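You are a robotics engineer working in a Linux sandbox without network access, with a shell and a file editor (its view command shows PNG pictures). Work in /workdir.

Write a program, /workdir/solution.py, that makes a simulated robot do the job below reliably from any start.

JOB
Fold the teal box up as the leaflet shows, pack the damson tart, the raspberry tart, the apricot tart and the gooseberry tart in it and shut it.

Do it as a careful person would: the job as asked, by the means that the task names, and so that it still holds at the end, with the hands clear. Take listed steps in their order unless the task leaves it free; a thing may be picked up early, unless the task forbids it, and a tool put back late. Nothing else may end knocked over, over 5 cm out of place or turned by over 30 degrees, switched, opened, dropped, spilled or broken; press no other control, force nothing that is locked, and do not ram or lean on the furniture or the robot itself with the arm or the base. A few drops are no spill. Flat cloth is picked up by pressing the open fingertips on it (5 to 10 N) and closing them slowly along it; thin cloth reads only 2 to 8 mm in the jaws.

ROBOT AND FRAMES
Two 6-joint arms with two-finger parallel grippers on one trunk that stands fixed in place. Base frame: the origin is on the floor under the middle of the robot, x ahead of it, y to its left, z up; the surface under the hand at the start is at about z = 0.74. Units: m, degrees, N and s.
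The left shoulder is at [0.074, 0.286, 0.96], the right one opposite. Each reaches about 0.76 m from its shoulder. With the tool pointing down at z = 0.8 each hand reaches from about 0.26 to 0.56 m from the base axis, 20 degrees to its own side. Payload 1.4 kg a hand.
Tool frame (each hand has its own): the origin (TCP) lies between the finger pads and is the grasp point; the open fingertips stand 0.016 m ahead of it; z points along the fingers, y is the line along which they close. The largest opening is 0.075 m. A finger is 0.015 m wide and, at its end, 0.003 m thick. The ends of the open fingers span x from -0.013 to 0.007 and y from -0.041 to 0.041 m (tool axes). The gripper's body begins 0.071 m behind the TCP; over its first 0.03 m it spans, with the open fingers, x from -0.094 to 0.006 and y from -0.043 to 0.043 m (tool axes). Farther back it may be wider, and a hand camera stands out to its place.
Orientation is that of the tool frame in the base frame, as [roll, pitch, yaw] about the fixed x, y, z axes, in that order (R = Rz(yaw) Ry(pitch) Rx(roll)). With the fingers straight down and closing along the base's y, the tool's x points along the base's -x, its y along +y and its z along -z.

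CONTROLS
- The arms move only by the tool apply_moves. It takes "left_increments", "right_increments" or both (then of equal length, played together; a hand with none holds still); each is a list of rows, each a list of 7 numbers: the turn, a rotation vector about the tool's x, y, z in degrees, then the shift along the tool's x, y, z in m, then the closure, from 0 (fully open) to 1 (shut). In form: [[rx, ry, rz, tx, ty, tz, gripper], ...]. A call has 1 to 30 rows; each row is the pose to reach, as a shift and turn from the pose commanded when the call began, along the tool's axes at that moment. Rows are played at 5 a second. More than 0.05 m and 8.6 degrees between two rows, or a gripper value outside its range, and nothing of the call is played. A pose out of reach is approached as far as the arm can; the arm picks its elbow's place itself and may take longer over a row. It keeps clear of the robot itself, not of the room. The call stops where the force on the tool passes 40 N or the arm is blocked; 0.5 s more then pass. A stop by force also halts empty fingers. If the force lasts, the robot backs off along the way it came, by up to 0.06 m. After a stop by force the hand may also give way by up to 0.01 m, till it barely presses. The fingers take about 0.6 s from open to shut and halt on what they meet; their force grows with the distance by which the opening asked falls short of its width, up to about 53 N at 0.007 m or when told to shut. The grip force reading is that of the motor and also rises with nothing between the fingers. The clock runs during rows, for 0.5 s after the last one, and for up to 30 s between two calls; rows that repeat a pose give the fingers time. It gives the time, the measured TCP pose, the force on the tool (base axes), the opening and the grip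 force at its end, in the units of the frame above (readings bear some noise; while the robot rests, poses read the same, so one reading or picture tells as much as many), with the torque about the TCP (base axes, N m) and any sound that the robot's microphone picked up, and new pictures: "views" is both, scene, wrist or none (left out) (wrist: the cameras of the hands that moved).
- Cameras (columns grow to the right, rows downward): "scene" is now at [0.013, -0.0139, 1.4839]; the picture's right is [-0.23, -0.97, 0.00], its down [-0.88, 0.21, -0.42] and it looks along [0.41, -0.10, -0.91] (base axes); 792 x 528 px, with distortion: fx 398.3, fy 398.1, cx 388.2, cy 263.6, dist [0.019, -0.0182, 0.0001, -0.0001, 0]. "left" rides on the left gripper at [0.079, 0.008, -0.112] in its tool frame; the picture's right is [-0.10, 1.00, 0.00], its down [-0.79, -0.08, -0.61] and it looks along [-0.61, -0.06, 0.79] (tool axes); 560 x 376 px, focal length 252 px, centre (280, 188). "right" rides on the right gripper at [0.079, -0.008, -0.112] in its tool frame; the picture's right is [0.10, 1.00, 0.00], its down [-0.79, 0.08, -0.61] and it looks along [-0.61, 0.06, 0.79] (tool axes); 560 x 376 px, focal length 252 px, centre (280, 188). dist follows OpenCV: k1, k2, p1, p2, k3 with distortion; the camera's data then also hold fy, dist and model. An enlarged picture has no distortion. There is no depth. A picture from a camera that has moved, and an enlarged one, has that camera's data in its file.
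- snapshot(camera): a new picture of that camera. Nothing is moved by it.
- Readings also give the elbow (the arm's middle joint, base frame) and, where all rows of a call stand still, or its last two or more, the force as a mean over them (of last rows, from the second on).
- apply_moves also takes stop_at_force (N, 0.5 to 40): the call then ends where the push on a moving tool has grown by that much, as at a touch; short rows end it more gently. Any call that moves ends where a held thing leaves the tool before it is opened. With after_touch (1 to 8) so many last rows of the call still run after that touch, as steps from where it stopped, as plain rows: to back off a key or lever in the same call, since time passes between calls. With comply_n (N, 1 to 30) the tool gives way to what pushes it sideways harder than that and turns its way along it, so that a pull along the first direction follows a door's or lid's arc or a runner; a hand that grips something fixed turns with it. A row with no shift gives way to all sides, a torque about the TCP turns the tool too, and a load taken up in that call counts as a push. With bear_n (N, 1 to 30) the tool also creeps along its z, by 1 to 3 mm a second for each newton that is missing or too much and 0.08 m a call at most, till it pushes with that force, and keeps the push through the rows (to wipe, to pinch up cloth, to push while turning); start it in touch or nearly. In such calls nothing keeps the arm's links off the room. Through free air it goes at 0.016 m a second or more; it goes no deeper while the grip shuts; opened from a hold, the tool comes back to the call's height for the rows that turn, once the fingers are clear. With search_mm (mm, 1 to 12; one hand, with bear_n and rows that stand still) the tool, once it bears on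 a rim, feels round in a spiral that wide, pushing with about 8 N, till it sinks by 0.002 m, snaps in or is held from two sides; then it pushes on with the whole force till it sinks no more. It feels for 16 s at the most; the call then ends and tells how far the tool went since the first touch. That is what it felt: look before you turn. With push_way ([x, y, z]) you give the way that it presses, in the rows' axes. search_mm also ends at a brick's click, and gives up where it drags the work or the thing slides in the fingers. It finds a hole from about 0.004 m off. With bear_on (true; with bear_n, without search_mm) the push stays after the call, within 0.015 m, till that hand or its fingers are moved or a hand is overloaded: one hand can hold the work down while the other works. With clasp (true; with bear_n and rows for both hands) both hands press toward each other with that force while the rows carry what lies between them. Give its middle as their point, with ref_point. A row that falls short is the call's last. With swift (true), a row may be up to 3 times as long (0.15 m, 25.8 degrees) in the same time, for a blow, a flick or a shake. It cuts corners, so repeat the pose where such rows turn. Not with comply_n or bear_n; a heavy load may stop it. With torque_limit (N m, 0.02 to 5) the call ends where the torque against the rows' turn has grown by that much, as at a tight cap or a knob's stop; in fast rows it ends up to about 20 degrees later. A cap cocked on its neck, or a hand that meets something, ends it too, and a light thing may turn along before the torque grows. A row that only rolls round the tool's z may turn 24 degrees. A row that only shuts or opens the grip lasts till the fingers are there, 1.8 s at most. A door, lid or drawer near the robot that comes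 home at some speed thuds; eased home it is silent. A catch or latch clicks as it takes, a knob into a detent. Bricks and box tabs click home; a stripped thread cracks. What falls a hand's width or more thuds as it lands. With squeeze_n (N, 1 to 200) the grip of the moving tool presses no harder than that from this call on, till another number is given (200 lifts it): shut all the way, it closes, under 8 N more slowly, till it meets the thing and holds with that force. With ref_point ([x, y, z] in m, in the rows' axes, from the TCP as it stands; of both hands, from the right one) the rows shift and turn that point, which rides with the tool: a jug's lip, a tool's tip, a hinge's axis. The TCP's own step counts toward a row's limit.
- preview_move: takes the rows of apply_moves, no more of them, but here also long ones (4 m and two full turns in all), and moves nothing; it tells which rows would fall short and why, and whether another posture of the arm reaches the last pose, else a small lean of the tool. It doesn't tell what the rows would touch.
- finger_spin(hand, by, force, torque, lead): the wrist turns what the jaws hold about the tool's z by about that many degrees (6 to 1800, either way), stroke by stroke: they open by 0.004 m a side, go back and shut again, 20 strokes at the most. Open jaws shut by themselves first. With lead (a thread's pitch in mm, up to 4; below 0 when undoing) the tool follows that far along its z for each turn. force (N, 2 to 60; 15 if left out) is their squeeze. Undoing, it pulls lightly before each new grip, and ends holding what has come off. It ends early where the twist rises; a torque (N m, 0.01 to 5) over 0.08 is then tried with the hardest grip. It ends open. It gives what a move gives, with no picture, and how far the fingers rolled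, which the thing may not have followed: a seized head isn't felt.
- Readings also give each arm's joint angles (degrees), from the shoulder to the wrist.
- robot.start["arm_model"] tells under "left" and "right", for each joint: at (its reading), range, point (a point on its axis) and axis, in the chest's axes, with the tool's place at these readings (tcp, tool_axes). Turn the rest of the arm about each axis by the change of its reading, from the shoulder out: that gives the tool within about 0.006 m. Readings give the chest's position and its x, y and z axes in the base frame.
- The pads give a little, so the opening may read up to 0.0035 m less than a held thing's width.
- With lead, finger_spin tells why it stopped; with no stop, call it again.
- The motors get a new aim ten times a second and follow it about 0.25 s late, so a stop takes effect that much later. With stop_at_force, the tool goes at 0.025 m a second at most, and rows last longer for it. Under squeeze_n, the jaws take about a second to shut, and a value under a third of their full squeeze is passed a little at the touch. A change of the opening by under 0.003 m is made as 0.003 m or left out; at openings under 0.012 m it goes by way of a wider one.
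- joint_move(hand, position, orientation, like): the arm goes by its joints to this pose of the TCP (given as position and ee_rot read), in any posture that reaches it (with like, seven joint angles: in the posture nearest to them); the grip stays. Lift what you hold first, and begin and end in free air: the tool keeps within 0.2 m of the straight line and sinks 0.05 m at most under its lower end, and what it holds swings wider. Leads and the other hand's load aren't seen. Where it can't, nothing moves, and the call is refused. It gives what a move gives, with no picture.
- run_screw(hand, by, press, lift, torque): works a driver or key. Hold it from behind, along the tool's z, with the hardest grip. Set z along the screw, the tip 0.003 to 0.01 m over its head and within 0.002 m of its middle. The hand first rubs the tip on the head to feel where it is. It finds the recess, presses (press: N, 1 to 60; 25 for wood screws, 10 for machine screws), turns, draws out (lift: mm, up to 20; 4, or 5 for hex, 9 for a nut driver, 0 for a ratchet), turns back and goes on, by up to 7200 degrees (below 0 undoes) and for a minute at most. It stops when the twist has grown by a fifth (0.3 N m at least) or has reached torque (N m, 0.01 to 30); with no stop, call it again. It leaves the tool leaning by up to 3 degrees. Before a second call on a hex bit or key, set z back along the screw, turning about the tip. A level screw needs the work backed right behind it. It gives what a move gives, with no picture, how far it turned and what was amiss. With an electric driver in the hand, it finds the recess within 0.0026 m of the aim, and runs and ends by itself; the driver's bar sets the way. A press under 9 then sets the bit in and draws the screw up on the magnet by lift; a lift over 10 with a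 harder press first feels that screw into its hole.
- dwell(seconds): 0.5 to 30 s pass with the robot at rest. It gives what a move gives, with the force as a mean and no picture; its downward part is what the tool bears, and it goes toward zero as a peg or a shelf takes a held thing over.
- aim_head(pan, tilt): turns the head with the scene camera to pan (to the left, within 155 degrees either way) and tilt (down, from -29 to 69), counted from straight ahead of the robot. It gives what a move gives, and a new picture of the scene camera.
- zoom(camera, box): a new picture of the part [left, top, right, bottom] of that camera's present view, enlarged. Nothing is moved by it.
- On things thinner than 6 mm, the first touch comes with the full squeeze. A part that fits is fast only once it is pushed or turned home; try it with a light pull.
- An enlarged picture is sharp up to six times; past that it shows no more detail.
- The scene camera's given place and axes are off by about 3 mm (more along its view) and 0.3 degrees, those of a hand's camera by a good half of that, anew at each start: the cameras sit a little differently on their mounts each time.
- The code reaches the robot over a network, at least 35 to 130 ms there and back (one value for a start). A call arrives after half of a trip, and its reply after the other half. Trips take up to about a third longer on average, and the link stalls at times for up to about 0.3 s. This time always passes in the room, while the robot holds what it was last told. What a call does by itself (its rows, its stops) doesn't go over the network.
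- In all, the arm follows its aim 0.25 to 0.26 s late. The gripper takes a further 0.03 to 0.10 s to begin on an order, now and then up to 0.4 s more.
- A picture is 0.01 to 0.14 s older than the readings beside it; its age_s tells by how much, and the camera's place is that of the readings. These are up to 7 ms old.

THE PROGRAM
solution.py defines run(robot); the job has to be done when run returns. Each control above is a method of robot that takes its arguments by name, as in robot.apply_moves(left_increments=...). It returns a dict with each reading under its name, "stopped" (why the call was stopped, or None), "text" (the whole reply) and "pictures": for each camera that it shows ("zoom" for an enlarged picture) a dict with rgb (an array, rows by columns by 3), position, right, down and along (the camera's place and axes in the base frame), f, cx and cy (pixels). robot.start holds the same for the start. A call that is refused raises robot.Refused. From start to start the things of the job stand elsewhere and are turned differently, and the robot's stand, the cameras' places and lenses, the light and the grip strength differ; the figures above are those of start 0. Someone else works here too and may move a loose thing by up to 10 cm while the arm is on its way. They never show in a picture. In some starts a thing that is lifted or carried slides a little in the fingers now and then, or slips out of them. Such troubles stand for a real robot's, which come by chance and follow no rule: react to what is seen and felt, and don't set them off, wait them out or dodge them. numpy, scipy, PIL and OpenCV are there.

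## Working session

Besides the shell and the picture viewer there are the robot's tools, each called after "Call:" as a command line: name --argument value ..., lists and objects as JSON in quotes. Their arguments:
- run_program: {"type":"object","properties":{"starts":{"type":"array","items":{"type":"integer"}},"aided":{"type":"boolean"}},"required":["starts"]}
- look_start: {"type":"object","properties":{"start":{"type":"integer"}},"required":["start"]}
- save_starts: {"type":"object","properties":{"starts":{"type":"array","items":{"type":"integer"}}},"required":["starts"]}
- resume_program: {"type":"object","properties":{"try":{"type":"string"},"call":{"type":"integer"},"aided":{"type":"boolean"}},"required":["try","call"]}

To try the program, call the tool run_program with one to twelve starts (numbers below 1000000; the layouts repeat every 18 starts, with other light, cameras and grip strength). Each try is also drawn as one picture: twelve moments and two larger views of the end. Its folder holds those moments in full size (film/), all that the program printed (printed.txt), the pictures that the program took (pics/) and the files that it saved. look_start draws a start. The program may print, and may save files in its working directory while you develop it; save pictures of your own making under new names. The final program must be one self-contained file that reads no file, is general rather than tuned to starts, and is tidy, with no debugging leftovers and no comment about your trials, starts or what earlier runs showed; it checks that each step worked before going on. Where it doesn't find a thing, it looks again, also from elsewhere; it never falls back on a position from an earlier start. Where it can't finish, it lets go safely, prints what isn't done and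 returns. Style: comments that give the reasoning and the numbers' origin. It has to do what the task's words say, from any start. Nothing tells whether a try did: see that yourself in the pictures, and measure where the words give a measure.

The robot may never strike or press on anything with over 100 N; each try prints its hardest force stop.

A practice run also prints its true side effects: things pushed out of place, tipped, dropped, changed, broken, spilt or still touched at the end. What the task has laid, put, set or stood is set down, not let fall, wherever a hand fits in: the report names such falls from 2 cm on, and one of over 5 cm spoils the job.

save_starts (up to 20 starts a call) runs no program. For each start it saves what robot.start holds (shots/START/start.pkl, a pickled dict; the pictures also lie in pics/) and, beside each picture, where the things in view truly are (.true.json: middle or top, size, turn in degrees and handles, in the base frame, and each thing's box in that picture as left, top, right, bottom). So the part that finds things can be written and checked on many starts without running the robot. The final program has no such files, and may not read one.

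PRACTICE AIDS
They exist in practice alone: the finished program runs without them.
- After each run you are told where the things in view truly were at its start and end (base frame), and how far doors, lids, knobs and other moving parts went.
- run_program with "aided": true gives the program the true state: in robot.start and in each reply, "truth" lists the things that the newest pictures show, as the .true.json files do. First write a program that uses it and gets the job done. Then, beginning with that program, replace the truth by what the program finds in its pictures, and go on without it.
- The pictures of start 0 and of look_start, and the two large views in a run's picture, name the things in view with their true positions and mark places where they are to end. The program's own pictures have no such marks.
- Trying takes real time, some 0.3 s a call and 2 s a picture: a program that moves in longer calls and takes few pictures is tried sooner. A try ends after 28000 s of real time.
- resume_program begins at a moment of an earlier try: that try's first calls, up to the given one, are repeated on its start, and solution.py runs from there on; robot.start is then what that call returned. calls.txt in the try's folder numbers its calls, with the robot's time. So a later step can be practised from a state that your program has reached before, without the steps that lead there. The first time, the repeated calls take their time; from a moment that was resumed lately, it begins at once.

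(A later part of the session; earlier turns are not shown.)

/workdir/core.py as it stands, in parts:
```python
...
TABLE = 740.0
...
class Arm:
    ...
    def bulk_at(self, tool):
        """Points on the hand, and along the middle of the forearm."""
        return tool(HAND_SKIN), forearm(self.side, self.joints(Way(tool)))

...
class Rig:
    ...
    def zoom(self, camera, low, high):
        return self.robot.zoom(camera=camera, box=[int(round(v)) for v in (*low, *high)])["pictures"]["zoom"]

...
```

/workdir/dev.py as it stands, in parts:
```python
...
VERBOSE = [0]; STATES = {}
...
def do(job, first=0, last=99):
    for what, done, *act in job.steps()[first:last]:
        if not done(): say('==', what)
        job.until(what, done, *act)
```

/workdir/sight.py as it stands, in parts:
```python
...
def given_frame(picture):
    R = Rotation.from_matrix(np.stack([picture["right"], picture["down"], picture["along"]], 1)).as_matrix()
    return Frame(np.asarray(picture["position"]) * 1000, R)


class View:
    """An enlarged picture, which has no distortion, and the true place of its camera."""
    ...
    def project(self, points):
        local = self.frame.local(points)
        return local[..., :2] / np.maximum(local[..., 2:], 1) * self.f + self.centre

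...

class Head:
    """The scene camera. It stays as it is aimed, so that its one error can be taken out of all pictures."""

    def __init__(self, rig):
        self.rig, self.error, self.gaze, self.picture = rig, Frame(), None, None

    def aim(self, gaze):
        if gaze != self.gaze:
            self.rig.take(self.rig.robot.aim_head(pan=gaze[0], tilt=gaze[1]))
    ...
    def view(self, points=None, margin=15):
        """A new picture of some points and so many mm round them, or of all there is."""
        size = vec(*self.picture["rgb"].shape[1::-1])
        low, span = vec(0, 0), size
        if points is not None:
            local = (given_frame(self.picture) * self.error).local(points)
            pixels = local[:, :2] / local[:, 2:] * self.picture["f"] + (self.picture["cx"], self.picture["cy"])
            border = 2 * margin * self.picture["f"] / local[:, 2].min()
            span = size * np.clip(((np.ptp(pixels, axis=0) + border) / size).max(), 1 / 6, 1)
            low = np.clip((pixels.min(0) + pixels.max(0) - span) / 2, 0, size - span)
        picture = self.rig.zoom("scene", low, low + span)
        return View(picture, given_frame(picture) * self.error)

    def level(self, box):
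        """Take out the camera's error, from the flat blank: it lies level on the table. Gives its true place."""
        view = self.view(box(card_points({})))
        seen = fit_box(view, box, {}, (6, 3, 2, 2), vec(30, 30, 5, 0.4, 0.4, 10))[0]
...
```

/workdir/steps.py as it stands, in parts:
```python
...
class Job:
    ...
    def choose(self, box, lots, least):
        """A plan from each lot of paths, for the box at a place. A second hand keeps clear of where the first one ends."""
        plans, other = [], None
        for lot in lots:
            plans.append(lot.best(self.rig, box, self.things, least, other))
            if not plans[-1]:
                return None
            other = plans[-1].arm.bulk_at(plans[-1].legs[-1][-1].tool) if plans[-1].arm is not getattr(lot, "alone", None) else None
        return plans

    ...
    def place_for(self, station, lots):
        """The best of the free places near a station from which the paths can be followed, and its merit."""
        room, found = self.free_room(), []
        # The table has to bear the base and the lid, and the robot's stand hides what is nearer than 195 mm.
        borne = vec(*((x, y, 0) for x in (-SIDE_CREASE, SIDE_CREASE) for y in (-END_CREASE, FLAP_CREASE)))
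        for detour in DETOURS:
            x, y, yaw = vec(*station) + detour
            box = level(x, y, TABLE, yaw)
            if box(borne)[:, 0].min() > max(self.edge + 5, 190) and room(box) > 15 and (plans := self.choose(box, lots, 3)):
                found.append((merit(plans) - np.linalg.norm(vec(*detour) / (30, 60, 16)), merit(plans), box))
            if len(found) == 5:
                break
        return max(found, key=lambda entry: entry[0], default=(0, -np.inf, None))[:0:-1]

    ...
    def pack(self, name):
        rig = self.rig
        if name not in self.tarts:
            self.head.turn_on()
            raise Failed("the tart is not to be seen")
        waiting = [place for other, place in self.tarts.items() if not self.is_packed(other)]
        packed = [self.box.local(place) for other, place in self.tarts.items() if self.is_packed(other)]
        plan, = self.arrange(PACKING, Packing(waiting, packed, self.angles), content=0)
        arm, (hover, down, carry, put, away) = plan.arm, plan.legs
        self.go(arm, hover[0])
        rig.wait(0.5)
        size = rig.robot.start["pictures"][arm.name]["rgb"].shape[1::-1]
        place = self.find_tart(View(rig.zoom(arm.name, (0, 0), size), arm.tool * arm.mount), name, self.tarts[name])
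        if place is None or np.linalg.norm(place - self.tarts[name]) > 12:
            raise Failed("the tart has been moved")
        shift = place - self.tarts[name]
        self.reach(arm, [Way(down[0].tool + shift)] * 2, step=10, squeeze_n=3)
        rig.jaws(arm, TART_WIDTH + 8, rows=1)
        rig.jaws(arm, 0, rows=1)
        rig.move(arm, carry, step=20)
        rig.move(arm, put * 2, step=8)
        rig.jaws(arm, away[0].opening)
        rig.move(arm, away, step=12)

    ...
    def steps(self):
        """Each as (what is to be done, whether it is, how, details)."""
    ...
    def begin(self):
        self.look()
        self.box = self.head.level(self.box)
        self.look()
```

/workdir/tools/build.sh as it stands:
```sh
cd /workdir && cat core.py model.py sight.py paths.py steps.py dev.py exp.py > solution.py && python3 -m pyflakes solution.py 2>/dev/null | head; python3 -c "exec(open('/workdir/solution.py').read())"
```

Call:
run_program --starts '[18,19,20,21,22,23,24,25,26]' --aided true

```text
start 18: the program ran to its end; ended at 22 s after 12 calls; force stops 0; side effects: none; picture: runs/056_start18/film.png
truly, at the start (base frame, m): teal box middle [0.368, 0.126, 0.741], turned 37.0 degrees; damson tart middle [0.396, -0.217, 0.761], turned -147.0 degrees; teal box inside top [0.367, 0.127, 0.743], turned 37.0 degrees; raspberry tart middle [0.326, -0.263, 0.761], turned -124.0 degrees; apricot tart middle [0.445, -0.292, 0.761], turned -101.0 degrees; gooseberry tart middle [0.375, -0.338, 0.761], turned -78.0 degrees; teal box left side middle [0.284, 0.063, 0.741], turned to 0.0 degrees (shut 90.0, open 0.0); teal box left front ear middle [0.351, -0.027, 0.741], turned to -0.0 degrees (shut 90.0, open 0.0); teal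 box left back ear middle [0.218, 0.151, 0.741], turned to 0.0 degrees (shut 90.0, open 0.0); teal box front wall middle [0.435, 0.037, 0.741], turned to -0.0 degrees (shut 90.0, open 0.0); teal box wall top middle [0.451, 0.015, 0.741], turned to -0.0 degrees (shut 90.0, open 0.0); teal box inner wall middle [0.467, -0.006, 0.741], turned to 0.0 degrees (shut 90.0, open 0.0); cooling board middle [0.385, -0.278, 0.746], turned -147.0 degrees; teal box back wall middle [0.302, 0.215, 0.741], turned to -0.0 degrees (shut 90.0, open 0.0); teal box right side middle [0.453, 0.189, 0.741], turned to 0.0 degrees (shut 90.0, open 0.0); teal box left lid wing middle [0.16, 0.244, 0.741], turned to 0.0 degrees (shut 90.0, open 0.0)
truly, at the end (base frame, m): teal box middle [0.368, 0.126, 0.741], turned 37.0 degrees; damson tart middle [0.396, -0.217, 0.761], turned -147.0 degrees; teal box inside top [0.367, 0.127, 0.743], turned 37.0 degrees; raspberry tart middle [0.326, -0.263, 0.761], turned -124.0 degrees; apricot tart middle [0.445, -0.292, 0.761], turned -101.0 degrees; gooseberry tart middle [0.375, -0.338, 0.761], turned -78.0 degrees; teal box lid flap middle [0.178, 0.38, 0.741], turned to 0.0 degrees (shut 90.0, open 0.0); teal box right lid wing middle [0.313, 0.359, 0.741], turned to 0.0 degrees (shut 90.0, open 0.0); teal box lid middle [0.239, 0.299, 0.741], turned to 0.0 degrees (shut 90.0, open 0.0)
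truly, parts that move: teal box left side turns from 90 (shut) to 0 (open) degrees: 0 at the start, 0 to 0 on the way, 0 at the end; teal box left front ear turns from 90 (shut) to 0 (open) degrees: -0 at the start, -0 to -0 on the way, -0 at the end; teal box left back ear turns from 90 (shut) to 0 (open) degrees: 0 at the start, 0 to 0 on the way, 0 at the end; teal box front wall turns from 90 (shut) to 0 (open) degrees: -0 at the start, -0 to -0 on the way, -0 at the end; teal box wall top turns from 90 (shut) to 0 (open) degrees: -0 at the start, -0 to -0 on the way, -0 at the end; teal box inner wall turns from 90 (shut) to 0 (open) degrees: 0 at the start, 0 to 0 on the way, 0 at the end; teal box back wall turns from 90 (shut) to 0 (open) degrees: -0 at the start, -0 to -0 on the way, -0 at the end; teal box right side turns from 90 (shut) to 0 (open) degrees: 0 at the start, 0 to 0 on the way, 0 at the end
#9 t21 s0.80 box 363 127 36 err -5.7 0.9 -0.3 damson off [-6.   0.3  0. ] raspberry off [-6.  -0.3  0. ] apricot off [-5.7  0.   0. ] gooseberry off [-6.3 -0.7  0. ]
#12 t21 s0.77 box 363 126 37 err -5.4 0.7 -0.1 damson off [-6.   1.7  0. ] raspberry off [-6.   1.7  0. ] apricot off [-5.7  1.3  0. ] gooseberry off [-6.3  1.3  0. ]
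END calls 12 real 16s




























































































































































































































































































































































































































































































































































































































































































































































































































































































































































































































































































































































































































































































































































































































































































































































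#9 t21 s0.80 box 363 127 36 err -5.7 0.9 -0.3 damson off [-6.   0.3  0. ] raspberry off [-6.  -0.3  0. ] apricot off [-5.7  0.   0. ] gooseberry off [-6.3 -0.7  0. ]
#12 t21 s0.77 box 363 126 37 err -5.4 0.7 -0.1 damson off [-6.   1.7  0. ] raspberry off [-6.   1.7  0. ] apricot off [-5.7  1.3  0. ] gooseberry off [-6.3  1.3  0. ]

start 19: the program ran to its end; ended at 21 s after 12 calls; force stops 0; side effects: none; picture: runs/056_start19/film.png
truly, at the start (base frame, m): teal box middle [0.476, 0.154, 0.741], turned -13.0 degrees; damson tart middle [0.311, -0.085, 0.761], turned -101.0 degrees; teal box inside top [0.476, 0.156, 0.743], turned -13.0 degrees; raspberry tart middle [0.295, -0.167, 0.761], turned -78.0 degrees; apricot tart middle [0.4, -0.103, 0.761], turned -55.0 degrees; gooseberry tart middle [0.383, -0.185, 0.761], turned -32.0 degrees; teal box left side middle [0.373, 0.177, 0.741], turned to 0.0 degrees (shut 90.0, open 0.0); cooling board middle [0.347, -0.135, 0.746], turned -101.0 degrees; teal box left front ear middle [0.348, 0.067, 0.741], turned to -0.0 degrees (shut 90.0, open 0.0); teal box left back ear middle [0.397, 0.285, 0.741], turned to 0.0 degrees (shut 90.0, open 0.0); teal box front wall middle [0.451, 0.046, 0.741], turned to -0.0 degrees (shut 90.0, open 0.0); teal box back wall middle [0.5, 0.262, 0.741], turned to -0.0 degrees (shut 90.0, open 0.0); teal box wall top middle [0.445, 0.019, 0.741], turned to -0.0 degrees (shut 90.0, open 0.0); teal box inner wall middle [0.44, -0.007, 0.741], turned to 0.0 degrees (shut 90.0, open 0.0); teal box right side middle [0.579, 0.131, 0.741], turned to 0.0 degrees (shut 90.0, open 0.0); teal box left lid wing middle [0.43, 0.389, 0.741], turned to 0.0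 degrees (shut 90.0, open 0.0)
truly, at the end (base frame, m): teal box middle [0.476, 0.154, 0.741], turned -13.0 degrees; damson tart middle [0.311, -0.085, 0.761], turned -101.0 degrees; teal box inside top [0.476, 0.156, 0.743], turned -13.0 degrees; raspberry tart middle [0.295, -0.167, 0.761], turned -78.0 degrees; apricot tart middle [0.4, -0.103, 0.761], turned -55.0 degrees; gooseberry tart middle [0.383, -0.185, 0.761], turned -32.0 degrees
truly, parts that move: teal box left side turns from 90 (shut) to 0 (open) degrees: 0 at the start, 0 to 0 on the way, 0 at the end; teal box left front ear turns from 90 (shut) to 0 (open) degrees: -0 at the start, -0 to -0 on the way, -0 at the end; teal box left back ear turns from 90 (shut) to 0 (open) degrees: 0 at the start, 0 to 0 on the way, 0 at the end; teal box front wall turns from 90 (shut) to 0 (open) degrees: -0 at the start, -0 to -0 on the way, -0 at the end; teal box back wall turns from 90 (shut) to 0 (open) degrees: -0 at the start, -0 to -0 on the way, -0 at the end; teal box wall top turns from 90 (shut) to 0 (open) degrees: -0 at the start, -0 to -0 on the way, -0 at the end; teal box inner wall turns from 90 (shut) to 0 (open) degrees: 0 at the start, 0 to 0 on the way, 0 at the end; teal box right side turns from 90 (shut) to 0 (open) degrees: 0 at the start, 0 to 0 on the way, 0 at the end
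#9 t19 s0.81 box 480 157 -13 damson off [5.7 4.3 0. ] raspberry off [5.7 4.3 0. ] apricot off [4.  4.3 0. ] gooseberry off [4.3 5.  0. ]
#12 t19 s0.98 box 480 156 -13 damson off [5.7 3.  0. ] raspberry off [5. 3. 0.] apricot off [4.7 3.  0. ] gooseberry off [5. 3. 0.]
END calls 12 real 16s




























































































































































































































































































































































































































































































































































































































































































































































































































































































































































































































































































































































































































































































































































































































































































































































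#9 t19 s0.81 box 480 157 -13 damson off [5.7 4.3 0. ] raspberry off [5.7 4.3 0. ] apricot off [4.  4.3 0. ] gooseberry off [4.3 5.  0. ]
#12 t19 s0.98 box 480 156 -13 damson off [5.7 3.  0. ] raspberry off [5. 3. 0.] apricot off [4.7 3.  0. ] gooseberry off [5. 3. 0.]

start 20: the program ran to its end; ended at 20 s after 11 calls; force stops 0; side effects: none; picture: runs/056_start20/film.png
truly, at the start (base frame, m): teal box middle [0.435, 0.058, 0.741], turned 6.0 degrees; damson tart middle [0.435, -0.321, 0.761], turned -39.0 degrees; teal box inside top [0.435, 0.06, 0.743], turned 6.0 degrees; raspberry tart middle [0.501, -0.374, 0.761], turned -16.0 degrees; apricot tart middle [0.492, -0.251, 0.761], turned 7.0 degrees; gooseberry tart middle [0.557, -0.304, 0.761], turned 30.0 degrees; teal box left side middle [0.33, 0.048, 0.741], turned to 0.0 degrees (shut 90.0, open 0.0); teal box left front ear middle [0.341, -0.064, 0.741], turned to -0.0 degrees (shut 90.0, open 0.0); teal box left back ear middle [0.319, 0.158, 0.741], turned to 0.0 degrees (shut 90.0, open 0.0); teal box front wall middle [0.446, -0.052, 0.741], turned to -0.0 degrees (shut 90.0, open 0.0); teal box back wall middle [0.424, 0.169, 0.741], turned to -0.0 degrees (shut 90.0, open 0.0); cooling board middle [0.496, -0.312, 0.746], turned -39.0 degrees; teal box wall top middle [0.448, -0.079, 0.741], turned to -0.0 degrees (shut 90.0, open 0.0); teal box inner wall middle [0.451, -0.106, 0.741], turned to 0.0 degrees (shut 90.0, open 0.0); teal box left lid wing middle [0.319, 0.268, 0.741], turned to 0.0 degrees (shut 90.0, open 0.0); teal box right side middle [0.54, 0.069, 0.741], turned to 0.0 degrees (shut 90.0, open 0.0)
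truly, at the end (base frame, m): teal box middle [0.435, 0.058, 0.741], turned 6.0 degrees; damson tart middle [0.435, -0.321, 0.761], turned -39.0 degrees; teal box inside top [0.435, 0.06, 0.743], turned 6.0 degrees; raspberry tart middle [0.501, -0.374, 0.761], turned -16.0 degrees; apricot tart middle [0.492, -0.251, 0.761], turned 7.0 degrees; gooseberry tart middle [0.557, -0.304, 0.761], turned 30.0 degrees; teal box lid flap middle [0.404, 0.374, 0.741], turned to 0.0 degrees (shut 90.0, open 0.0)
truly, parts that move: teal box left side turns from 90 (shut) to 0 (open) degrees: 0 at the start, 0 to 0 on the way, 0 at the end; teal box left front ear turns from 90 (shut) to 0 (open) degrees: -0 at the start, -0 to -0 on the way, -0 at the end; teal box left back ear turns from 90 (shut) to 0 (open) degrees: 0 at the start, 0 to 0 on the way, 0 at the end; teal box front wall turns from 90 (shut) to 0 (open) degrees: -0 at the start, -0 to -0 on the way, -0 at the end; teal box back wall turns from 90 (shut) to 0 (open) degrees: -0 at the start, -0 to -0 on the way, -0 at the end; teal box wall top turns from 90 (shut) to 0 (open) degrees: -0 at the start, -0 to -0 on the way, -0 at the end; teal box inner wall turns from 90 (shut) to 0 (open) degrees: 0 at the start, 0 to 0 on the way, 0 at the end; teal box left lid wing turns from 90 (shut) to 0 (open) degrees: 0 at the start, 0 to 0 on the way, 0 at the end
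#8 t19 s0.96 box 434 57 6 damson off [ 2.3 -4.3  0. ]
#11 t19 s0.95 box 434 56 6
END calls 11 real 14s




























































































































































































































































































































































































































































































































































































































































































































































































































































































































































































































































































































































































































































































































































































































































































































































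#8 t19 s0.96 box 434 57 6 damson off [ 2.3 -4.3  0. ]
#11 t19 s0.95 box 434 56 6

start 21: the program ran to its end; ended at 17 s after 11 calls; force stops 0; side effects: none; picture: runs/056_start21/film.png
truly, at the start (base frame, m): teal box middle [0.518, 0.296, 0.741], turned -12.0 degrees; damson tart middle [0.49, -0.148, 0.761], turned 27.0 degrees; teal box inside top [0.518, 0.298, 0.743], turned -12.0 degrees; raspberry tart middle [0.564, -0.11, 0.761], turned 50.0 degrees; apricot tart middle [0.449, -0.067, 0.761], turned 73.0 degrees; gooseberry tart middle [0.524, -0.029, 0.761], turned 96.0 degrees; teal box left front ear middle [0.391, 0.209, 0.741], turned to -0.0 degrees (shut 90.0, open 0.0); teal box wall top middle [0.489, 0.161, 0.741], turned to -0.0 degrees (shut 90.0, open 0.0); teal box front wall middle [0.495, 0.188, 0.741], turned to -0.0 degrees (shut 90.0, open 0.0); teal box left side middle [0.415, 0.319, 0.741], turned to 0.0 degrees (shut 90.0, open 0.0); teal box inner wall middle [0.483, 0.135, 0.741], turned to 0.0 degrees (shut 90.0, open 0.0); teal box right front ear middle [0.597, 0.164, 0.741], turned to -0.0 degrees (shut 90.0, open 0.0); teal box left back ear middle [0.438, 0.426, 0.741], turned to 0.0 degrees (shut 90.0, open 0.0); teal box right side middle [0.621, 0.274, 0.741], turned to 0.0 degrees (shut 90.0, open 0.0); teal box back wall middle [0.541, 0.405, 0.741], turned to -0.0 degrees (shut 90.0, open 0.0); cooling board middle [0.507, -0.088, 0.746], turned 27.0 degrees
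truly, at the end (base frame, m): teal box middle [0.518, 0.296, 0.741], turned -12.0 degrees; damson tart middle [0.49, -0.148, 0.761], turned 27.0 degrees; teal box inside top [0.518, 0.298, 0.743], turned -12.0 degrees; raspberry tart middle [0.564, -0.11, 0.761], turned 50.0 degrees; apricot tart middle [0.449, -0.067, 0.761], turned 73.0 degrees; gooseberry tart middle [0.524, -0.029, 0.761], turned 96.0 degrees; teal box left lid wing middle [0.471, 0.531, 0.741], turned to 0.0 degrees (shut 90.0, open 0.0); teal box left back ear middle [0.438, 0.426, 0.741], turned to 0.0 degrees (shut 90.0, open 0.0)
truly, parts that move: teal box left front ear turns from 90 (shut) to 0 (open) degrees: -0 at the start, -0 to -0 on the way, -0 at the end; teal box wall top turns from 90 (shut) to 0 (open) degrees: -0 at the start, -0 to -0 on the way, -0 at the end; teal box front wall turns from 90 (shut) to 0 (open) degrees: -0 at the start, -0 to -0 on the way, -0 at the end; teal box left side turns from 90 (shut) to 0 (open) degrees: 0 at the start, 0 to 0 on the way, 0 at the end; teal box inner wall turns from 90 (shut) to 0 (open) degrees: 0 at the start, 0 to 0 on the way, 0 at the end; teal box right front ear turns from 90 (shut) to 0 (open) degrees: -0 at the start, -0 to -0 on the way, -0 at the end; teal box left back ear turns from 90 (shut) to 0 (open) degrees: 0 at the start, 0 to 0 on the way, 0 at the end; teal box right side turns from 90 (shut) to 0 (open) degrees: 0 at the start, 0 to 0 on the way, 0 at the end
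#8 t15 s0.81 box 510 293 -12 damson off [-7.3 -0.7  0. ] raspberry off [-6.7  0.   0. ] apricot off [-7.  -1.7  0. ] gooseberry off [-7.3 -1.7  0. ]
#11 t15 s0.95 box 509 293 -12 damson off [-7.3 -1.3  0. ] raspberry off [-6.  -0.7  0. ] apricot off [-7.7 -2.3  0. ] gooseberry off [-7.3 -2.3  0. ]
END calls 11 real 13s




























































































































































































































































































































































































































































































































































































































































































































































































































































































































































































































































































































































































































































































































































































































































































































































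#8 t15 s0.81 box 510 293 -12 damson off [-7.3 -0.7  0. ] raspberry off [-6.7  0.   0. ] apricot off [-7.  -1.7  0. ] gooseberry off [-7.3 -1.7  0. ]
#11 t15 s0.95 box 509 293 -12 damson off [-7.3 -1.3  0. ] raspberry off [-6.  -0.7  0. ] apricot off [-7.7 -2.3  0. ] gooseberry off [-7.3 -2.3  0. ]

start 22: the program ran to its end; ended at 22 s after 12 calls; force stops 0; side effects: none; picture: runs/056_start22/film.png
truly, at the start (base frame, m): teal box middle [0.325, 0.297, 0.741], turned 14.0 degrees; damson tart middle [0.512, -0.078, 0.761], turned -174.0 degrees; teal box inside top [0.324, 0.298, 0.743], turned 14.0 degrees; raspberry tart middle [0.429, -0.087, 0.761], turned -151.0 degrees; apricot tart middle [0.522, -0.167, 0.761], turned -128.0 degrees; gooseberry tart middle [0.438, -0.176, 0.761], turned -105.0 degrees; teal box wall top middle [0.358, 0.163, 0.741], turned to -0.0 degrees (shut 90.0, open 0.0); teal box inner wall middle [0.365, 0.137, 0.741], turned to 0.0 degrees (shut 90.0, open 0.0); teal box front wall middle [0.352, 0.189, 0.741], turned to -0.0 degrees (shut 90.0, open 0.0); teal box left front ear middle [0.25, 0.162, 0.741], turned to -0.0 degrees (shut 90.0, open 0.0); teal box right front ear middle [0.454, 0.214, 0.741], turned to -0.0 degrees (shut 90.0, open 0.0); teal box left side middle [0.222, 0.271, 0.741], turned to 0.0 degrees (shut 90.0, open 0.0); teal box right side middle [0.427, 0.323, 0.741], turned to 0.0 degrees (shut 90.0, open 0.0); cooling board middle [0.475, -0.127, 0.746], turned -174.0 degrees; teal box back wall middle [0.297, 0.404, 0.741], turned to -0.0 degrees (shut 90.0, open 0.0); box leaflet middle [0.665, 0.255, 0.873], turned -75.0 degrees
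truly, at the end (base frame, m): teal box middle [0.325, 0.297, 0.741], turned 14.0 degrees; damson tart middle [0.512, -0.078, 0.761], turned -174.0 degrees; teal box inside top [0.324, 0.298, 0.743], turned 14.0 degrees; raspberry tart middle [0.429, -0.087, 0.761], turned -151.0 degrees; apricot tart middle [0.522, -0.167, 0.761], turned -128.0 degrees; gooseberry tart middle [0.438, -0.176, 0.761], turned -105.0 degrees; teal box lid flap middle [0.247, 0.604, 0.741], turned to 0.0 degrees (shut 90.0, open 0.0); teal box left lid wing middle [0.178, 0.486, 0.741], turned to 0.0 degrees (shut 90.0, open 0.0); teal box lid middle [0.271, 0.506, 0.741], turned to 0.0 degrees (shut 90.0, open 0.0); teal box right lid wing middle [0.363, 0.533, 0.741], turned to 0.0 degrees (shut 90.0, open 0.0); teal box left back ear middle [0.195, 0.378, 0.741], turned to 0.0 degrees (shut 90.0, open 0.0); teal box back wall middle [0.297, 0.404, 0.741], turned to -0.0 degrees (shut 90.0, open 0.0); teal box right back ear middle [0.4, 0.429, 0.741], turned to 0.0 degrees (shut 90.0, open 0.0); wooden peg middle [0.301, -0.92, 0.748], turned -75.0 degrees
truly, parts that move: teal box wall top turns from 90 (shut) to 0 (open) degrees: -0 at the start, -0 to -0 on the way, -0 at the end; teal box inner wall turns from 90 (shut) to 0 (open) degrees: 0 at the start, 0 to 0 on the way, 0 at the end; teal box front wall turns from 90 (shut) to 0 (open) degrees: -0 at the start, -0 to -0 on the way, -0 at the end; teal box left front ear turns from 90 (shut) to 0 (open) degrees: -0 at the start, -0 to -0 on the way, -0 at the end; teal box right front ear turns from 90 (shut) to 0 (open) degrees: -0 at the start, -0 to -0 on the way, -0 at the end; teal box left side turns from 90 (shut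) to 0 (open) degrees: 0 at the start, 0 to 0 on the way, 0 at the end; teal box right side turns from 90 (shut) to 0 (open) degrees: 0 at the start, 0 to 0 on the way, 0 at the end; teal box back wall turns from 90 (shut) to 0 (open) degrees: -0 at the start, -0 to -0 on the way, -0 at the end
#9 t20 s0.87 box 325 295 14 err 0.2 -1.0 0.2
#12 t20 s0.86 box 325 296 14 err 0.0 -0.9 0.1
END calls 12 real 16s




























































































































































































































































































































































































































































































































































































































































































































































































































































































































































































































































































































































































































































































































































































































































































































































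#9 t20 s0.87 box 325 295 14 err 0.2 -1.0 0.2
#12 t20 s0.86 box 325 296 14 err 0.0 -0.9 0.1

start 23: the program ran to its end; ended at 21 s after 11 calls; force stops 0; side effects: none; picture: runs/056_start23/film.png
truly, at the start (base frame, m): teal box middle [0.426, 0.081, 0.741], turned -25.0 degrees; damson tart middle [0.359, -0.348, 0.761], turned 38.0 degrees; teal box inside top [0.427, 0.083, 0.743], turned -25.0 degrees; raspberry tart middle [0.425, -0.296, 0.761], turned 61.0 degrees; apricot tart middle [0.304, -0.276, 0.761], turned 84.0 degrees; gooseberry tart middle [0.37, -0.225, 0.761], turned 107.0 degrees; teal box left front ear middle [0.283, 0.024, 0.741], turned to -0.0 degrees (shut 90.0, open 0.0); cooling board middle [0.364, -0.286, 0.746], turned 38.0 degrees; teal box left side middle [0.331, 0.126, 0.741], turned to 0.0 degrees (shut 90.0, open 0.0); teal box front wall middle [0.38, -0.019, 0.741], turned to -0.0 degrees (shut 90.0, open 0.0); teal box wall top middle [0.368, -0.044, 0.741], turned to -0.0 degrees (shut 90.0, open 0.0); teal box inner wall middle [0.357, -0.069, 0.741], turned to 0.0 degrees (shut 90.0, open 0.0); teal box left back ear middle [0.377, 0.226, 0.741], turned to 0.0 degrees (shut 90.0, open 0.0); teal box right front ear middle [0.475, -0.065, 0.741], turned to -0.0 degrees (shut 90.0, open 0.0); teal box right side middle [0.522, 0.037, 0.741], turned to 0.0 degrees (shut 90.0, open 0.0); teal box back wall middle [0.473, 0.182, 0.741], turned to -0.0 degrees (shut 90.0, open 0.0)
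truly, at the end (base frame, m): teal box middle [0.426, 0.081, 0.741], turned -25.0 degrees; damson tart middle [0.359, -0.348, 0.761], turned 38.0 degrees; teal box inside top [0.427, 0.083, 0.743], turned -25.0 degrees; raspberry tart middle [0.425, -0.296, 0.761], turned 61.0 degrees; apricot tart middle [0.304, -0.276, 0.761], turned 84.0 degrees; gooseberry tart middle [0.37, -0.225, 0.761], turned 107.0 degrees
truly, parts that move: teal box left front ear turns from 90 (shut) to 0 (open) degrees: -0 at the start, -0 to -0 on the way, -0 at the end; teal box left side turns from 90 (shut) to 0 (open) degrees: 0 at the start, 0 to 0 on the way, 0 at the end; teal box front wall turns from 90 (shut) to 0 (open) degrees: -0 at the start, -0 to -0 on the way, -0 at the end; teal box wall top turns from 90 (shut) to 0 (open) degrees: -0 at the start, -0 to -0 on the way, -0 at the end; teal box inner wall turns from 90 (shut) to 0 (open) degrees: 0 at the start, 0 to 0 on the way, 0 at the end; teal box left back ear turns from 90 (shut) to 0 (open) degrees: 0 at the start, 0 to 0 on the way, 0 at the end; teal box right front ear turns from 90 (shut) to 0 (open) degrees: -0 at the start, -0 to -0 on the way, -0 at the end; teal box right side turns from 90 (shut) to 0 (open) degrees: 0 at the start, 0 to 0 on the way, 0 at the end
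#8 t19 s0.85 box 427 79 -25
#11 t19 s0.91 box 428 79 -25
END calls 11 real 17s




























































































































































































































































































































































































































































































































































































































































































































































































































































































































































































































































































































































































































































































































































































































































































































































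#8 t19 s0.85 box 427 79 -25
#11 t19 s0.91 box 428 79 -25

start 24: the program ran to its end; ended at 22 s after 12 calls; force stops 0; side effects: none; picture: runs/056_start24/film.png
truly, at the start (base frame, m): teal box middle [0.347, 0.221, 0.741], turned -36.0 degrees; damson tart middle [0.572, -0.27, 0.761], turned 91.0 degrees; teal box inside top [0.348, 0.222, 0.743], turned -36.0 degrees; raspberry tart middle [0.57, -0.186, 0.761], turned 114.0 degrees; apricot tart middle [0.482, -0.272, 0.761], turned 137.0 degrees; gooseberry tart middle [0.48, -0.188, 0.761], turned 160.0 degrees; teal box inner wall middle [0.249, 0.088, 0.741], turned to 0.0 degrees (shut 90.0, open 0.0); teal box wall top middle [0.265, 0.109, 0.741], turned to -0.0 degrees (shut 90.0, open 0.0); teal box front wall middle [0.282, 0.132, 0.741], turned to -0.0 degrees (shut 90.0, open 0.0); teal box right front ear middle [0.366, 0.068, 0.741], turned to -0.0 degrees (shut 90.0, open 0.0); cooling board middle [0.526, -0.229, 0.746], turned 91.0 degrees; teal box left front ear middle [0.195, 0.193, 0.741], turned to -0.0 degrees (shut 90.0, open 0.0); teal box right side middle [0.432, 0.158, 0.741], turned to 0.0 degrees (shut 90.0, open 0.0); teal box left side middle [0.262, 0.283, 0.741], turned to 0.0 degrees (shut 90.0, open 0.0); teal box back wall middle [0.413, 0.31, 0.741], turned to -0.0 degrees (shut 90.0, open 0.0); teal box right back ear middle [0.497, 0.247, 0.741], turned to 0.0 degrees (shut 90.0, open 0.0)
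truly, at the end (base frame, m): teal box middle [0.347, 0.221, 0.741], turned -36.0 degrees; damson tart middle [0.572, -0.27, 0.761], turned 91.0 degrees; teal box inside top [0.348, 0.222, 0.743], turned -36.0 degrees; raspberry tart middle [0.57, -0.186, 0.761], turned 114.0 degrees; apricot tart middle [0.482, -0.272, 0.761], turned 137.0 degrees; gooseberry tart middle [0.48, -0.188, 0.761], turned 160.0 degrees; teal box left lid wing middle [0.4, 0.454, 0.741], turned to 0.0 degrees (shut 90.0, open 0.0); teal box left back ear middle [0.327, 0.372, 0.741], turned to 0.0 degrees (shut 90.0, open 0.0); teal box left side middle [0.262, 0.283, 0.741], turned to 0.0 degrees (shut 90.0, open 0.0)
truly, parts that move: teal box inner wall turns from 90 (shut) to 0 (open) degrees: 0 at the start, 0 to 0 on the way, 0 at the end; teal box wall top turns from 90 (shut) to 0 (open) degrees: -0 at the start, -0 to -0 on the way, -0 at the end; teal box front wall turns from 90 (shut) to 0 (open) degrees: -0 at the start, -0 to -0 on the way, -0 at the end; teal box right front ear turns from 90 (shut) to 0 (open) degrees: -0 at the start, -0 to -0 on the way, -0 at the end; teal box left front ear turns from 90 (shut) to 0 (open) degrees: -0 at the start, -0 to -0 on the way, -0 at the end; teal box right side turns from 90 (shut) to 0 (open) degrees: 0 at the start, 0 to 0 on the way, 0 at the end; teal box left side turns from 90 (shut) to 0 (open) degrees: 0 at the start, 0 to 0 on the way, 0 at the end; teal box back wall turns from 90 (shut) to 0 (open) degrees: -0 at the start, -0 to -0 on the way, -0 at the end
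#9 t21 s0.64 box 343 220 -36 err -4.0 -0.3 0.1
#12 t21 s0.86 box 345 221 -36 err -2.3 0.6 0.1
END calls 12 real 17s




























































































































































































































































































































































































































































































































































































































































































































































































































































































































































































































































































































































































































































































































































































































































































































































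#9 t21 s0.64 box 343 220 -36 err -4.0 -0.3 0.1
#12 t21 s0.86 box 345 221 -36 err -2.3 0.6 0.1

start 25: the program ran to its end; ended at 18 s after 11 calls; force stops 0; side effects: none; picture: runs/056_start25/film.png
truly, at the start (base frame, m): teal box middle [0.488, 0.114, 0.741], turned -16.0 degrees; damson tart middle [0.429, -0.376, 0.761], turned 12.0 degrees; teal box inside top [0.489, 0.116, 0.743], turned -16.0 degrees; raspberry tart middle [0.511, -0.358, 0.761], turned 35.0 degrees; apricot tart middle [0.41, -0.288, 0.761], turned 58.0 degrees; gooseberry tart middle [0.492, -0.27, 0.761], turned 81.0 degrees; teal box left front ear middle [0.356, 0.035, 0.741], turned to -0.0 degrees (shut 90.0, open 0.0); teal box left side middle [0.387, 0.143, 0.741], turned to 0.0 degrees (shut 90.0, open 0.0); teal box wall top middle [0.45, -0.019, 0.741], turned to -0.0 degrees (shut 90.0, open 0.0); teal box front wall middle [0.458, 0.008, 0.741], turned to -0.0 degrees (shut 90.0, open 0.0); teal box inner wall middle [0.443, -0.045, 0.741], turned to 0.0 degrees (shut 90.0, open 0.0); teal box left back ear middle [0.417, 0.249, 0.741], turned to 0.0 degrees (shut 90.0, open 0.0); teal box right front ear middle [0.559, -0.023, 0.741], turned to -0.0 degrees (shut 90.0, open 0.0); teal box back wall middle [0.518, 0.221, 0.741], turned to -0.0 degrees (shut 90.0, open 0.0); teal box right side middle [0.59, 0.085, 0.741], turned to 0.0 degrees (shut 90.0, open 0.0); cooling board middle [0.46, -0.323, 0.746], turned 12.0 degrees
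truly, at the end (base frame, m): teal box middle [0.488, 0.114, 0.741], turned -16.0 degrees; damson tart middle [0.429, -0.376, 0.761], turned 12.0 degrees; teal box inside top [0.489, 0.116, 0.743], turned -16.0 degrees; raspberry tart middle [0.511, -0.358, 0.761], turned 35.0 degrees; apricot tart middle [0.41, -0.288, 0.761], turned 58.0 degrees; gooseberry tart middle [0.492, -0.27, 0.761], turned 81.0 degrees
truly, parts that move: teal box left front ear turns from 90 (shut) to 0 (open) degrees: -0 at the start, -0 to -0 on the way, -0 at the end; teal box left side turns from 90 (shut) to 0 (open) degrees: 0 at the start, 0 to 0 on the way, 0 at the end; teal box wall top turns from 90 (shut) to 0 (open) degrees: -0 at the start, -0 to -0 on the way, -0 at the end; teal box front wall turns from 90 (shut) to 0 (open) degrees: -0 at the start, -0 to -0 on the way, -0 at the end; teal box inner wall turns from 90 (shut) to 0 (open) degrees: 0 at the start, 0 to 0 on the way, 0 at the end; teal box left back ear turns from 90 (shut) to 0 (open) degrees: 0 at the start, 0 to 0 on the way, 0 at the end; teal box right front ear turns from 90 (shut) to 0 (open) degrees: -0 at the start, -0 to -0 on the way, -0 at the end; teal box back wall turns from 90 (shut) to 0 (open) degrees: -0 at the start, -0 to -0 on the way, -0 at the end
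#8 t16 s0.66 box 483 116 -16 raspberry off [-3.   4.7  0. ]
#11 t16 s0.97 box 482 116 -16
END calls 11 real 14s




























































































































































































































































































































































































































































































































































































































































































































































































































































































































































































































































































































































































































































































































































































































































































































































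#8 t16 s0.66 box 483 116 -16 raspberry off [-3.   4.7  0. ]
#11 t16 s0.97 box 482 116 -16

start 26: the program ran to its end; ended at 21 s after 11 calls; force stops 0; side effects: none; picture: runs/056_start26/film.png
truly, at the start (base frame, m): teal box middle [0.388, 0.035, 0.741], turned -2.0 degrees; damson tart middle [0.526, -0.325, 0.761], turned -32.0 degrees; teal box inside top [0.388, 0.037, 0.743], turned -2.0 degrees; raspberry tart middle [0.598, -0.369, 0.761], turned -9.0 degrees; apricot tart middle [0.574, -0.248, 0.761], turned 14.0 degrees; gooseberry tart middle [0.645, -0.293, 0.761], turned 37.0 degrees; teal box left side middle [0.282, 0.039, 0.741], turned to 0.0 degrees (shut 90.0, open 0.0); teal box left back ear middle [0.286, 0.149, 0.741], turned to 0.0 degrees (shut 90.0, open 0.0); teal box left front ear middle [0.278, -0.074, 0.741], turned to -0.0 degrees (shut 90.0, open 0.0); teal box back wall middle [0.391, 0.146, 0.741], turned to -0.0 degrees (shut 90.0, open 0.0); teal box front wall middle [0.384, -0.076, 0.741], turned to -0.0 degrees (shut 90.0, open 0.0); teal box wall top middle [0.383, -0.103, 0.741], turned to -0.0 degrees (shut 90.0, open 0.0); teal box inner wall middle [0.382, -0.13, 0.741], turned to 0.0 degrees (shut 90.0, open 0.0); teal box left lid wing middle [0.3, 0.258, 0.741], turned to 0.0 degrees (shut 90.0, open 0.0); teal box right side middle [0.493, 0.031, 0.741], turned to 0.0 degrees (shut 90.0, open 0.0); teal box lid middle [0.395, 0.251, 0.741], turned to 0.0 degrees (shut 90.0, open 0.0)
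truly, at the end (base frame, m): teal box middle [0.388, 0.035, 0.741], turned -2.0 degrees; damson tart middle [0.526, -0.325, 0.761], turned -32.0 degrees; teal box inside top [0.388, 0.037, 0.743], turned -2.0 degrees; raspberry tart middle [0.598, -0.369, 0.761], turned -9.0 degrees; apricot tart middle [0.574, -0.248, 0.761], turned 14.0 degrees; gooseberry tart middle [0.645, -0.293, 0.761], turned 37.0 degrees
truly, parts that move: teal box left side turns from 90 (shut) to 0 (open) degrees: 0 at the start, 0 to 0 on the way, 0 at the end; teal box left back ear turns from 90 (shut) to 0 (open) degrees: 0 at the start, 0 to 0 on the way, 0 at the end; teal box left front ear turns from 90 (shut) to 0 (open) degrees: -0 at the start, -0 to -0 on the way, -0 at the end; teal box back wall turns from 90 (shut) to 0 (open) degrees: -0 at the start, -0 to -0 on the way, -0 at the end; teal box front wall turns from 90 (shut) to 0 (open) degrees: -0 at the start, -0 to -0 on the way, -0 at the end; teal box wall top turns from 90 (shut) to 0 (open) degrees: -0 at the start, -0 to -0 on the way, -0 at the end; teal box inner wall turns from 90 (shut) to 0 (open) degrees: 0 at the start, 0 to 0 on the way, 0 at the end; teal box left lid wing turns from 90 (shut) to 0 (open) degrees: 0 at the start, 0 to 0 on the way, 0 at the end
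#8 t20 s0.97 box 385 37 -2
#11 t20 s0.96 box 385 37 -2
END calls 11 real 16s




























































































































































































































































































































































































































































































































































































































































































































































































































































































































































































































































































































































































































































































































































































































































































































































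#8 t20 s0.97 box 385 37 -2
#11 t20 s0.96 box 385 37 -2
```

```bash
cd /workdir && python3 - <<'E'
s=open('sight.py').read()
s=s.replace('''        picture = self.rig.zoom("scene", low, low + span)
        return View(picture, given_frame(picture) * self.error)
''','''        picture = self.rig.zoom("scene", low, low + span)
        view = View(picture, given_frame(picture) * self.error)
        hidden = view.project([(x, y, TABLE) for x, y in ((0, -600), (STAND, -600), (STAND, 600), (0, 600))])
        cv2.fillPoly(view.teal, [np.int32(hidden)], np.nan)
        return view
''')
s=s.replace('''class Head:''','''STAND = 197.0  # the robot's stand hides the table up to here from the head


class Head:''')
open('sight.py','w').write(s)
s=open('steps.py').read()
s=s.replace('''            other = plans[-1].arm.bulk_at(plans[-1].legs[-1][-1].tool) if plans[-1].arm is not getattr(lot, "alone", None) else None
''','''            other = plans[-1].arm.bulk_at(plans[-1].legs[-1][-1].tool)
''')
s=s.replace('''        # The table has to bear the base and the lid, and the robot's stand hides what is nearer than 195 mm.
''','''        # The table has to bear the base and the lid, and the head has to see them.
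''').replace("max(self.edge + 5, 190)","max(self.edge + 5, STAND)")
s=s.replace('''            self.head.turn_on()
''','')
open('steps.py','w').write(s)
E
cat > exp.py <<'E'
def main(job):
    job.begin(); VERBOSE[0]=1; do(job,0,6)
E
sh tools/build.sh
```

```text
(no output)
```

Call:
run_program --starts '[25]' --aided true

```text
start 25: the program ran to its end; ended at 299 s after 157 calls; force stops 0; side effects: none; picture: runs/057_start25/film.png
truly, at the start (base frame, m): teal box middle [0.488, 0.114, 0.741], turned -16.0 degrees; damson tart middle [0.429, -0.376, 0.761], turned 12.0 degrees; teal box inside top [0.489, 0.116, 0.743], turned -16.0 degrees; raspberry tart middle [0.511, -0.358, 0.761], turned 35.0 degrees; apricot tart middle [0.41, -0.288, 0.761], turned 58.0 degrees; gooseberry tart middle [0.492, -0.27, 0.761], turned 81.0 degrees; teal box left front ear middle [0.356, 0.035, 0.741], turned to -0.0 degrees (shut 90.0, open 0.0); teal box left side middle [0.387, 0.143, 0.741], turned to 0.0 degrees (shut 90.0, open 0.0); teal box wall top middle [0.45, -0.019, 0.741], turned to -0.0 degrees (shut 90.0, open 0.0); teal box front wall middle [0.458, 0.008, 0.741], turned to -0.0 degrees (shut 90.0, open 0.0); teal box inner wall middle [0.443, -0.045, 0.741], turned to 0.0 degrees (shut 90.0, open 0.0); teal box left back ear middle [0.417, 0.249, 0.741], turned to 0.0 degrees (shut 90.0, open 0.0); teal box right front ear middle [0.559, -0.023, 0.741], turned to -0.0 degrees (shut 90.0, open 0.0); teal box back wall middle [0.518, 0.221, 0.741], turned to -0.0 degrees (shut 90.0, open 0.0); teal box right side middle [0.59, 0.085, 0.741], turned to 0.0 degrees (shut 90.0, open 0.0); cooling board middle [0.46, -0.323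, 0.746], turned 12.0 degrees
truly, at the end (base frame, m): teal box middle [0.445, 0.154, 0.742], turned -18.0 degrees; damson tart middle [0.429, -0.376, 0.761], turned 12.0 degrees; teal box inside top [0.446, 0.155, 0.743], turned -18.0 degrees; raspberry tart middle [0.511, -0.358, 0.761], turned 35.0 degrees; apricot tart middle [0.41, -0.288, 0.761], turned 58.0 degrees; gooseberry tart middle [0.492, -0.27, 0.761], turned 81.0 degrees
truly, parts that move: teal box left front ear turns from 90 (shut) to 0 (open) degrees: -0 at the start, -0 to -0 on the way, 0 at the end; teal box left side turns from 90 (shut) to 0 (open) degrees: 0 at the start, 0 to 36.7 on the way, 16.5 at the end; teal box wall top turns from 90 (shut) to 0 (open) degrees: -0 at the start, -0 to -0 on the way, -0 at the end; teal box front wall turns from 90 (shut) to 0 (open) degrees: -0 at the start, -0 to 0.3 on the way, 0.3 at the end; teal box inner wall turns from 90 (shut) to 0 (open) degrees: 0 at the start, 0 to 0 on the way, -0 at the end; teal box left back ear turns from 90 (shut) to 0 (open) degrees: 0 at the start, 0 to 0 on the way, 0 at the end; teal box right front ear turns from 90 (shut) to 0 (open) degrees: -0 at the start, -0 to -0 on the way, -0 at the end; teal box back wall turns from 90 (shut) to 0 (open) degrees: -0 at the start, -0 to -0 on the way, 0 at the end
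ox 439 155 -18 sideL=17
  shift to 375 240 0
raising the sides: the box can't be brought to a better place
#157 t297 s0.95 box 440 155 -18
Traceback (most recent call last):
  File "solution.py", line 1812, in run
    main(job)
    ~~~~^^^^^
  File "solution.py", line 1821, in main
    job.begin(); VERBOSE[0]=1; do(job,0,6)
                               ~~^^^^^^^^^
  File "solution.py", line 1819, in do
    job.until(what, done, *act)
    ~~~~~~~~~^^^^^^^^^^^^^^^^^^
  File "solution.py", line 1497, in until
    raise Failed(what)
<run_path>.Failed: raising the sides

END calls 157 real 235s




























































































































































































































































































































































































































































































































































































































































































































































































































































































































































































































































































































































































































































































































































































































































































































































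  File "solution.py", line 1812, in run
    main(job)
    ~~~~^^^^^
  File "solution.py", line 1821, in main
    job.begin(); VERBOSE[0]=1; do(job,0,6)
                               ~~^^^^^^^^^
  File "solution.py", line 1819, in do
    job.until(what, done, *act)
    ~~~~~~~~~^^^^^^^^^^^^^^^^^^
  File "solution.py", line 1497, in until
    raise Failed(what)
<run_path>.Failed: raising the sides
```

```bash
cd /workdir && grep -v '^$' runs/057*/printed.txt | cut -c1-170 | head -120
```

```text
#8 t16 s0.67 box 483 116 -16 raspberry off [-3.   4.7  0. ]
#11 t16 s0.97 box 482 116 -16
== learning the left arm
#53 t84 s0.97 box 482 116 -16
#56 t89 s0.97 box 482 116 -16
== learning the right arm
#99 t161 s0.97 box 482 116 -16
#102 t166 s0.97 box 482 116 -16
== raising the sides
  shift to 400 180 -16
    drag:l at [-1.1 27.9  1.5] e [-1.1 -2.1 -1.5] F [-5. -1. 10.] o0.0 g45  
    drag:l at [-62.1  60.6   1.8] e [34.4 -9.1 -1.2] F [ 5. -4. 13.] o0.0 g46  
    drag:l at [-96.4  69.   26.6] e [ 0.1 -0.8 -1.4] F [-0. -0. -2.] o0.0 g45  
#113 t190 s0.97 box 440 156 -18
  pinch l8.0 21s
    pinch:l at [-78.3  -1.1  -3.3] e [-9.8 -1.1 -6.3] F [ 8.  0. 30.] o72.7 g0  
    pinch:l at [-79.9  -0.6  -3.3] e [-11.4  -0.6  -6.3] F [-1. -0. 28.] o60.5 g0  
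    pinch:l at [-78.7   0.2  -3.5] e [-10.2   0.2  -6.5] F [-2. -1. 28.] o56.4 g12  
    pinch:l at [-59.6  -2.1  -7.8] e [  8.9  -2.1 -10.8] F [ 6. -1. 21.] o23.3 g0 sideL=1 
    pinch:l at [-73.8  -1.3   3.4] e [-5.3 -1.3  0.4] F [-4.  1.  8.] o71.3 g0  
    pinch:l at [-69.3   0.4  47. ] e [-0.8  0.4 -1. ] F [ 6.  0. -2.] o71.5 g0  
#127 t226 s0.96 box 438 156 -18
  pinch l8.0 0s
    pinch:l at [-78.   -0.5  -3.5] e [-9.5 -0.5 -6.5] F [ 8. -2. 30.] o70.8 g0  
    pinch:l at [-79.6   0.5  -3.7] e [-11.1   0.5  -6.7] F [-2. -2. 31.] o58.8 g0  
    pinch:l at [-78.9   0.8  -3.7] e [-10.4   0.8  -6.7] F [-3. -1. 30.] o56.6 g16  
    pinch:l at [-69.   -2.6  -4.4] e [-0.5 -2.6 -7.4] F [ 4.  1. 22.] o36.0 g0 sideL=12 
    pinch:l at [-78.3  -1.4   3.2] e [-9.8 -1.4  0.2] F [-3.  1.  8.] o71.3 g0  
    pinch:l at [-70.2  -0.5  47.5] e [-1.7 -0.5 -0.5] F [ 6.  0. -2.] o71.5 g0  
#141 t261 s0.93 box 438 156 -18 sideL=13
  pinch l8.0 0s
    pinch:l at [-78.3   0.   -3.3] e [-9.8  0.  -6.3] F [ 7. -2. 32.] o71.0 g0  
    pinch:l at [-78.3   0.7  -3.6] e [-9.8  0.7 -6.6] F [-3.  0. 28.] o58.6 g0  
    pinch:l at [-78.    0.6  -3.5] e [-9.5  0.6 -6.5] F [-2. -0. 27.] o57.6 g11  
    pinch:l at [-75.   -1.4  -1.4] e [-6.5 -1.4 -4.4] F [ 0. -0. 25.] o44.4 g11 sideL=37 
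    pinch:l at [-79.7  -1.    3.2] e [-11.2  -1.    0.2] F [ 3. -1.  8.] o70.3 g0 sideL=16 
    pinch:l at [-68.9  -0.4  46.9] e [-0.4 -0.4 -1.1] F [ 6. -1. -2.] o70.8 g0  
#155 t297 s0.95 box 439 155 -18 sideL=17
  shift to 375 240 0
raising the sides: the box can't be brought to a better place
#157 t297 s0.95 box 440 155 -18
Traceback (most recent call last):
  File "solution.py", line 1812, in run
    main(job)
    ~~~~^^^^^
  File "solution.py", line 1821, in main
    job.begin(); VERBOSE[0]=1; do(job,0,6)
                               ~~^^^^^^^^^
  File "solution.py", line 1819, in do
    job.until(what, done, *act)
    ~~~~~~~~~^^^^^^^^^^^^^^^^^^
  File "solution.py", line 1497, in until
    raise Failed(what)
<run_path>.Failed: raising the sides
END calls 157 real 235s
  File "solution.py", line 1812, in run
    main(job)
    ~~~~^^^^^
  File "solution.py", line 1821, in main
    job.begin(); VERBOSE[0]=1; do(job,0,6)
                               ~~^^^^^^^^^
  File "solution.py", line 1819, in do
    job.until(what, done, *act)
    ~~~~~~~~~^^^^^^^^^^^^^^^^^^
  File "solution.py", line 1497, in until
    raise Failed(what)
<run_path>.Failed: raising the sides
```

```bash
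cd /workdir && grep -h 'pinch:' runs/034*/printed.txt runs/045*/printed.txt | cut -c1-190 | head -30; sed -n 112,128p runs/057*/calls.txt | cut -c1-220; ls runs/057*/film | head -20
```

```text
pinch:l t13 box 435.0 58.3 y5.6 t0 |  | at [-103.9   58.7   14.1] e [ 1.2 -1.3  1. ] F [0. 0. 2.] o74.9 g0  
pinch:l t15 box 435.0 58.3 y5.6 t0 |  | at [-75.7  60.8  -1.9] e [-7.2  0.8 -4.9] F [ 6. -0. 34.] o74.2 g0  
pinch:l t17 box 433.4 58.0 y5.5 t0 |  | at [-74.6  62.2  -1.9] e [-7.7  2.1 -4.9] F [ 2. -2. 33.] o61.4 g16  
pinch:l t23 box 433.4 58.0 y5.5 t0 |  | at [-74.3  62.1  -1.9] e [-7.4  2.1 -4.9] F [-2.  1. 32.] o61.4 g14  
pinch:l t26 box 434.8 58.1 y5.5 t0 | sideL=17 | at [-66.9  60.5  -4.2] e [ 1.5  0.5 -7.2] F [ 5. -5. 23.] o34.9 g0  
pinch:l t28 box 434.4 58.1 y5.4 t0 |  | at [-75.   61.    5.3] e [-6.9  1.1  2.3] F [-2.  0.  8.] o71.4 g0  
pinch:l t29 box 434.6 58.3 y5.4 t0 |  | at [-68.4  59.   48.1] e [-0.1 -0.7  0.1] F [ 5. -3. -2.] o71.7 g0  
pinch:l t66 box 331.5 228.8 y-0.4 t0 |  | at [106.2  -0.7  12.8] e [ 1.  -0.6 -0.3] F [0. 0. 3.] o73.0 g0  
pinch:l t69 box 331.5 228.8 y-0.4 t0 |  | at [66.9  3.  -1.3] e [-1.7  3.2 -4.3] F [-5. -0. 30.] o72.6 g0  
pinch:l t70 box 332.2 228.6 y-0.2 t0 |  | at [67.3  1.4 -0.4] e [-0.6  1.5 -3.4] F [ 3.  2. 30.] o61.1 g0  
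pinch:l t76 box 332.2 228.6 y-0.2 t0 |  | at [65.4  2.2 -0.5] e [-2.5  2.3 -3.5] F [ 4.  1. 30.] o57.6 g15  
pinch:l t79 box 330.9 229.2 y-0.3 t0 | sideR=16 | at [57.1  3.  -5.9] e [-12.1   3.5  -8.9] F [-3.  0. 24.] o33.0 g0  
pinch:l t81 box 331.1 229.2 y-0.3 t0 |  | at [72.1  1.2  4.3] e [3.2 1.8 1.3] F [-8.  3. 19.] o71.0 g0  
pinch:l t82 box 331.9 228.7 y-0.3 t0 |  | at [67.5  0.8 49.7] e [-0.7  0.9  1.7] F [-5.  0.  0.] o71.4 g0  
112 189.9 s zoom
113 190.1 s zoom
114 197.3 s apply_moves
115 200.3 s apply_moves
116 200.3 s zoom
117 203.1 s apply_moves
118 204.3 s apply_moves
119 209.9 s apply_moves
120 212.7 s apply_moves
121 214.2 s apply_moves
122 215.8 s apply_moves
123 222.4 s apply_moves
124 224.8 s apply_moves
125 225.6 s joint_move
126 225.6 s zoom
127 225.8 s zoom
128 233.0 s apply_moves
00_0s.png
01_16s.png
02_45s.png
03_62s.png
04_82s.png
05_103s.png
06_121s.png
07_146s.png
08_176s.png
09_210s.png
10_250s.png
11_299s.png
```

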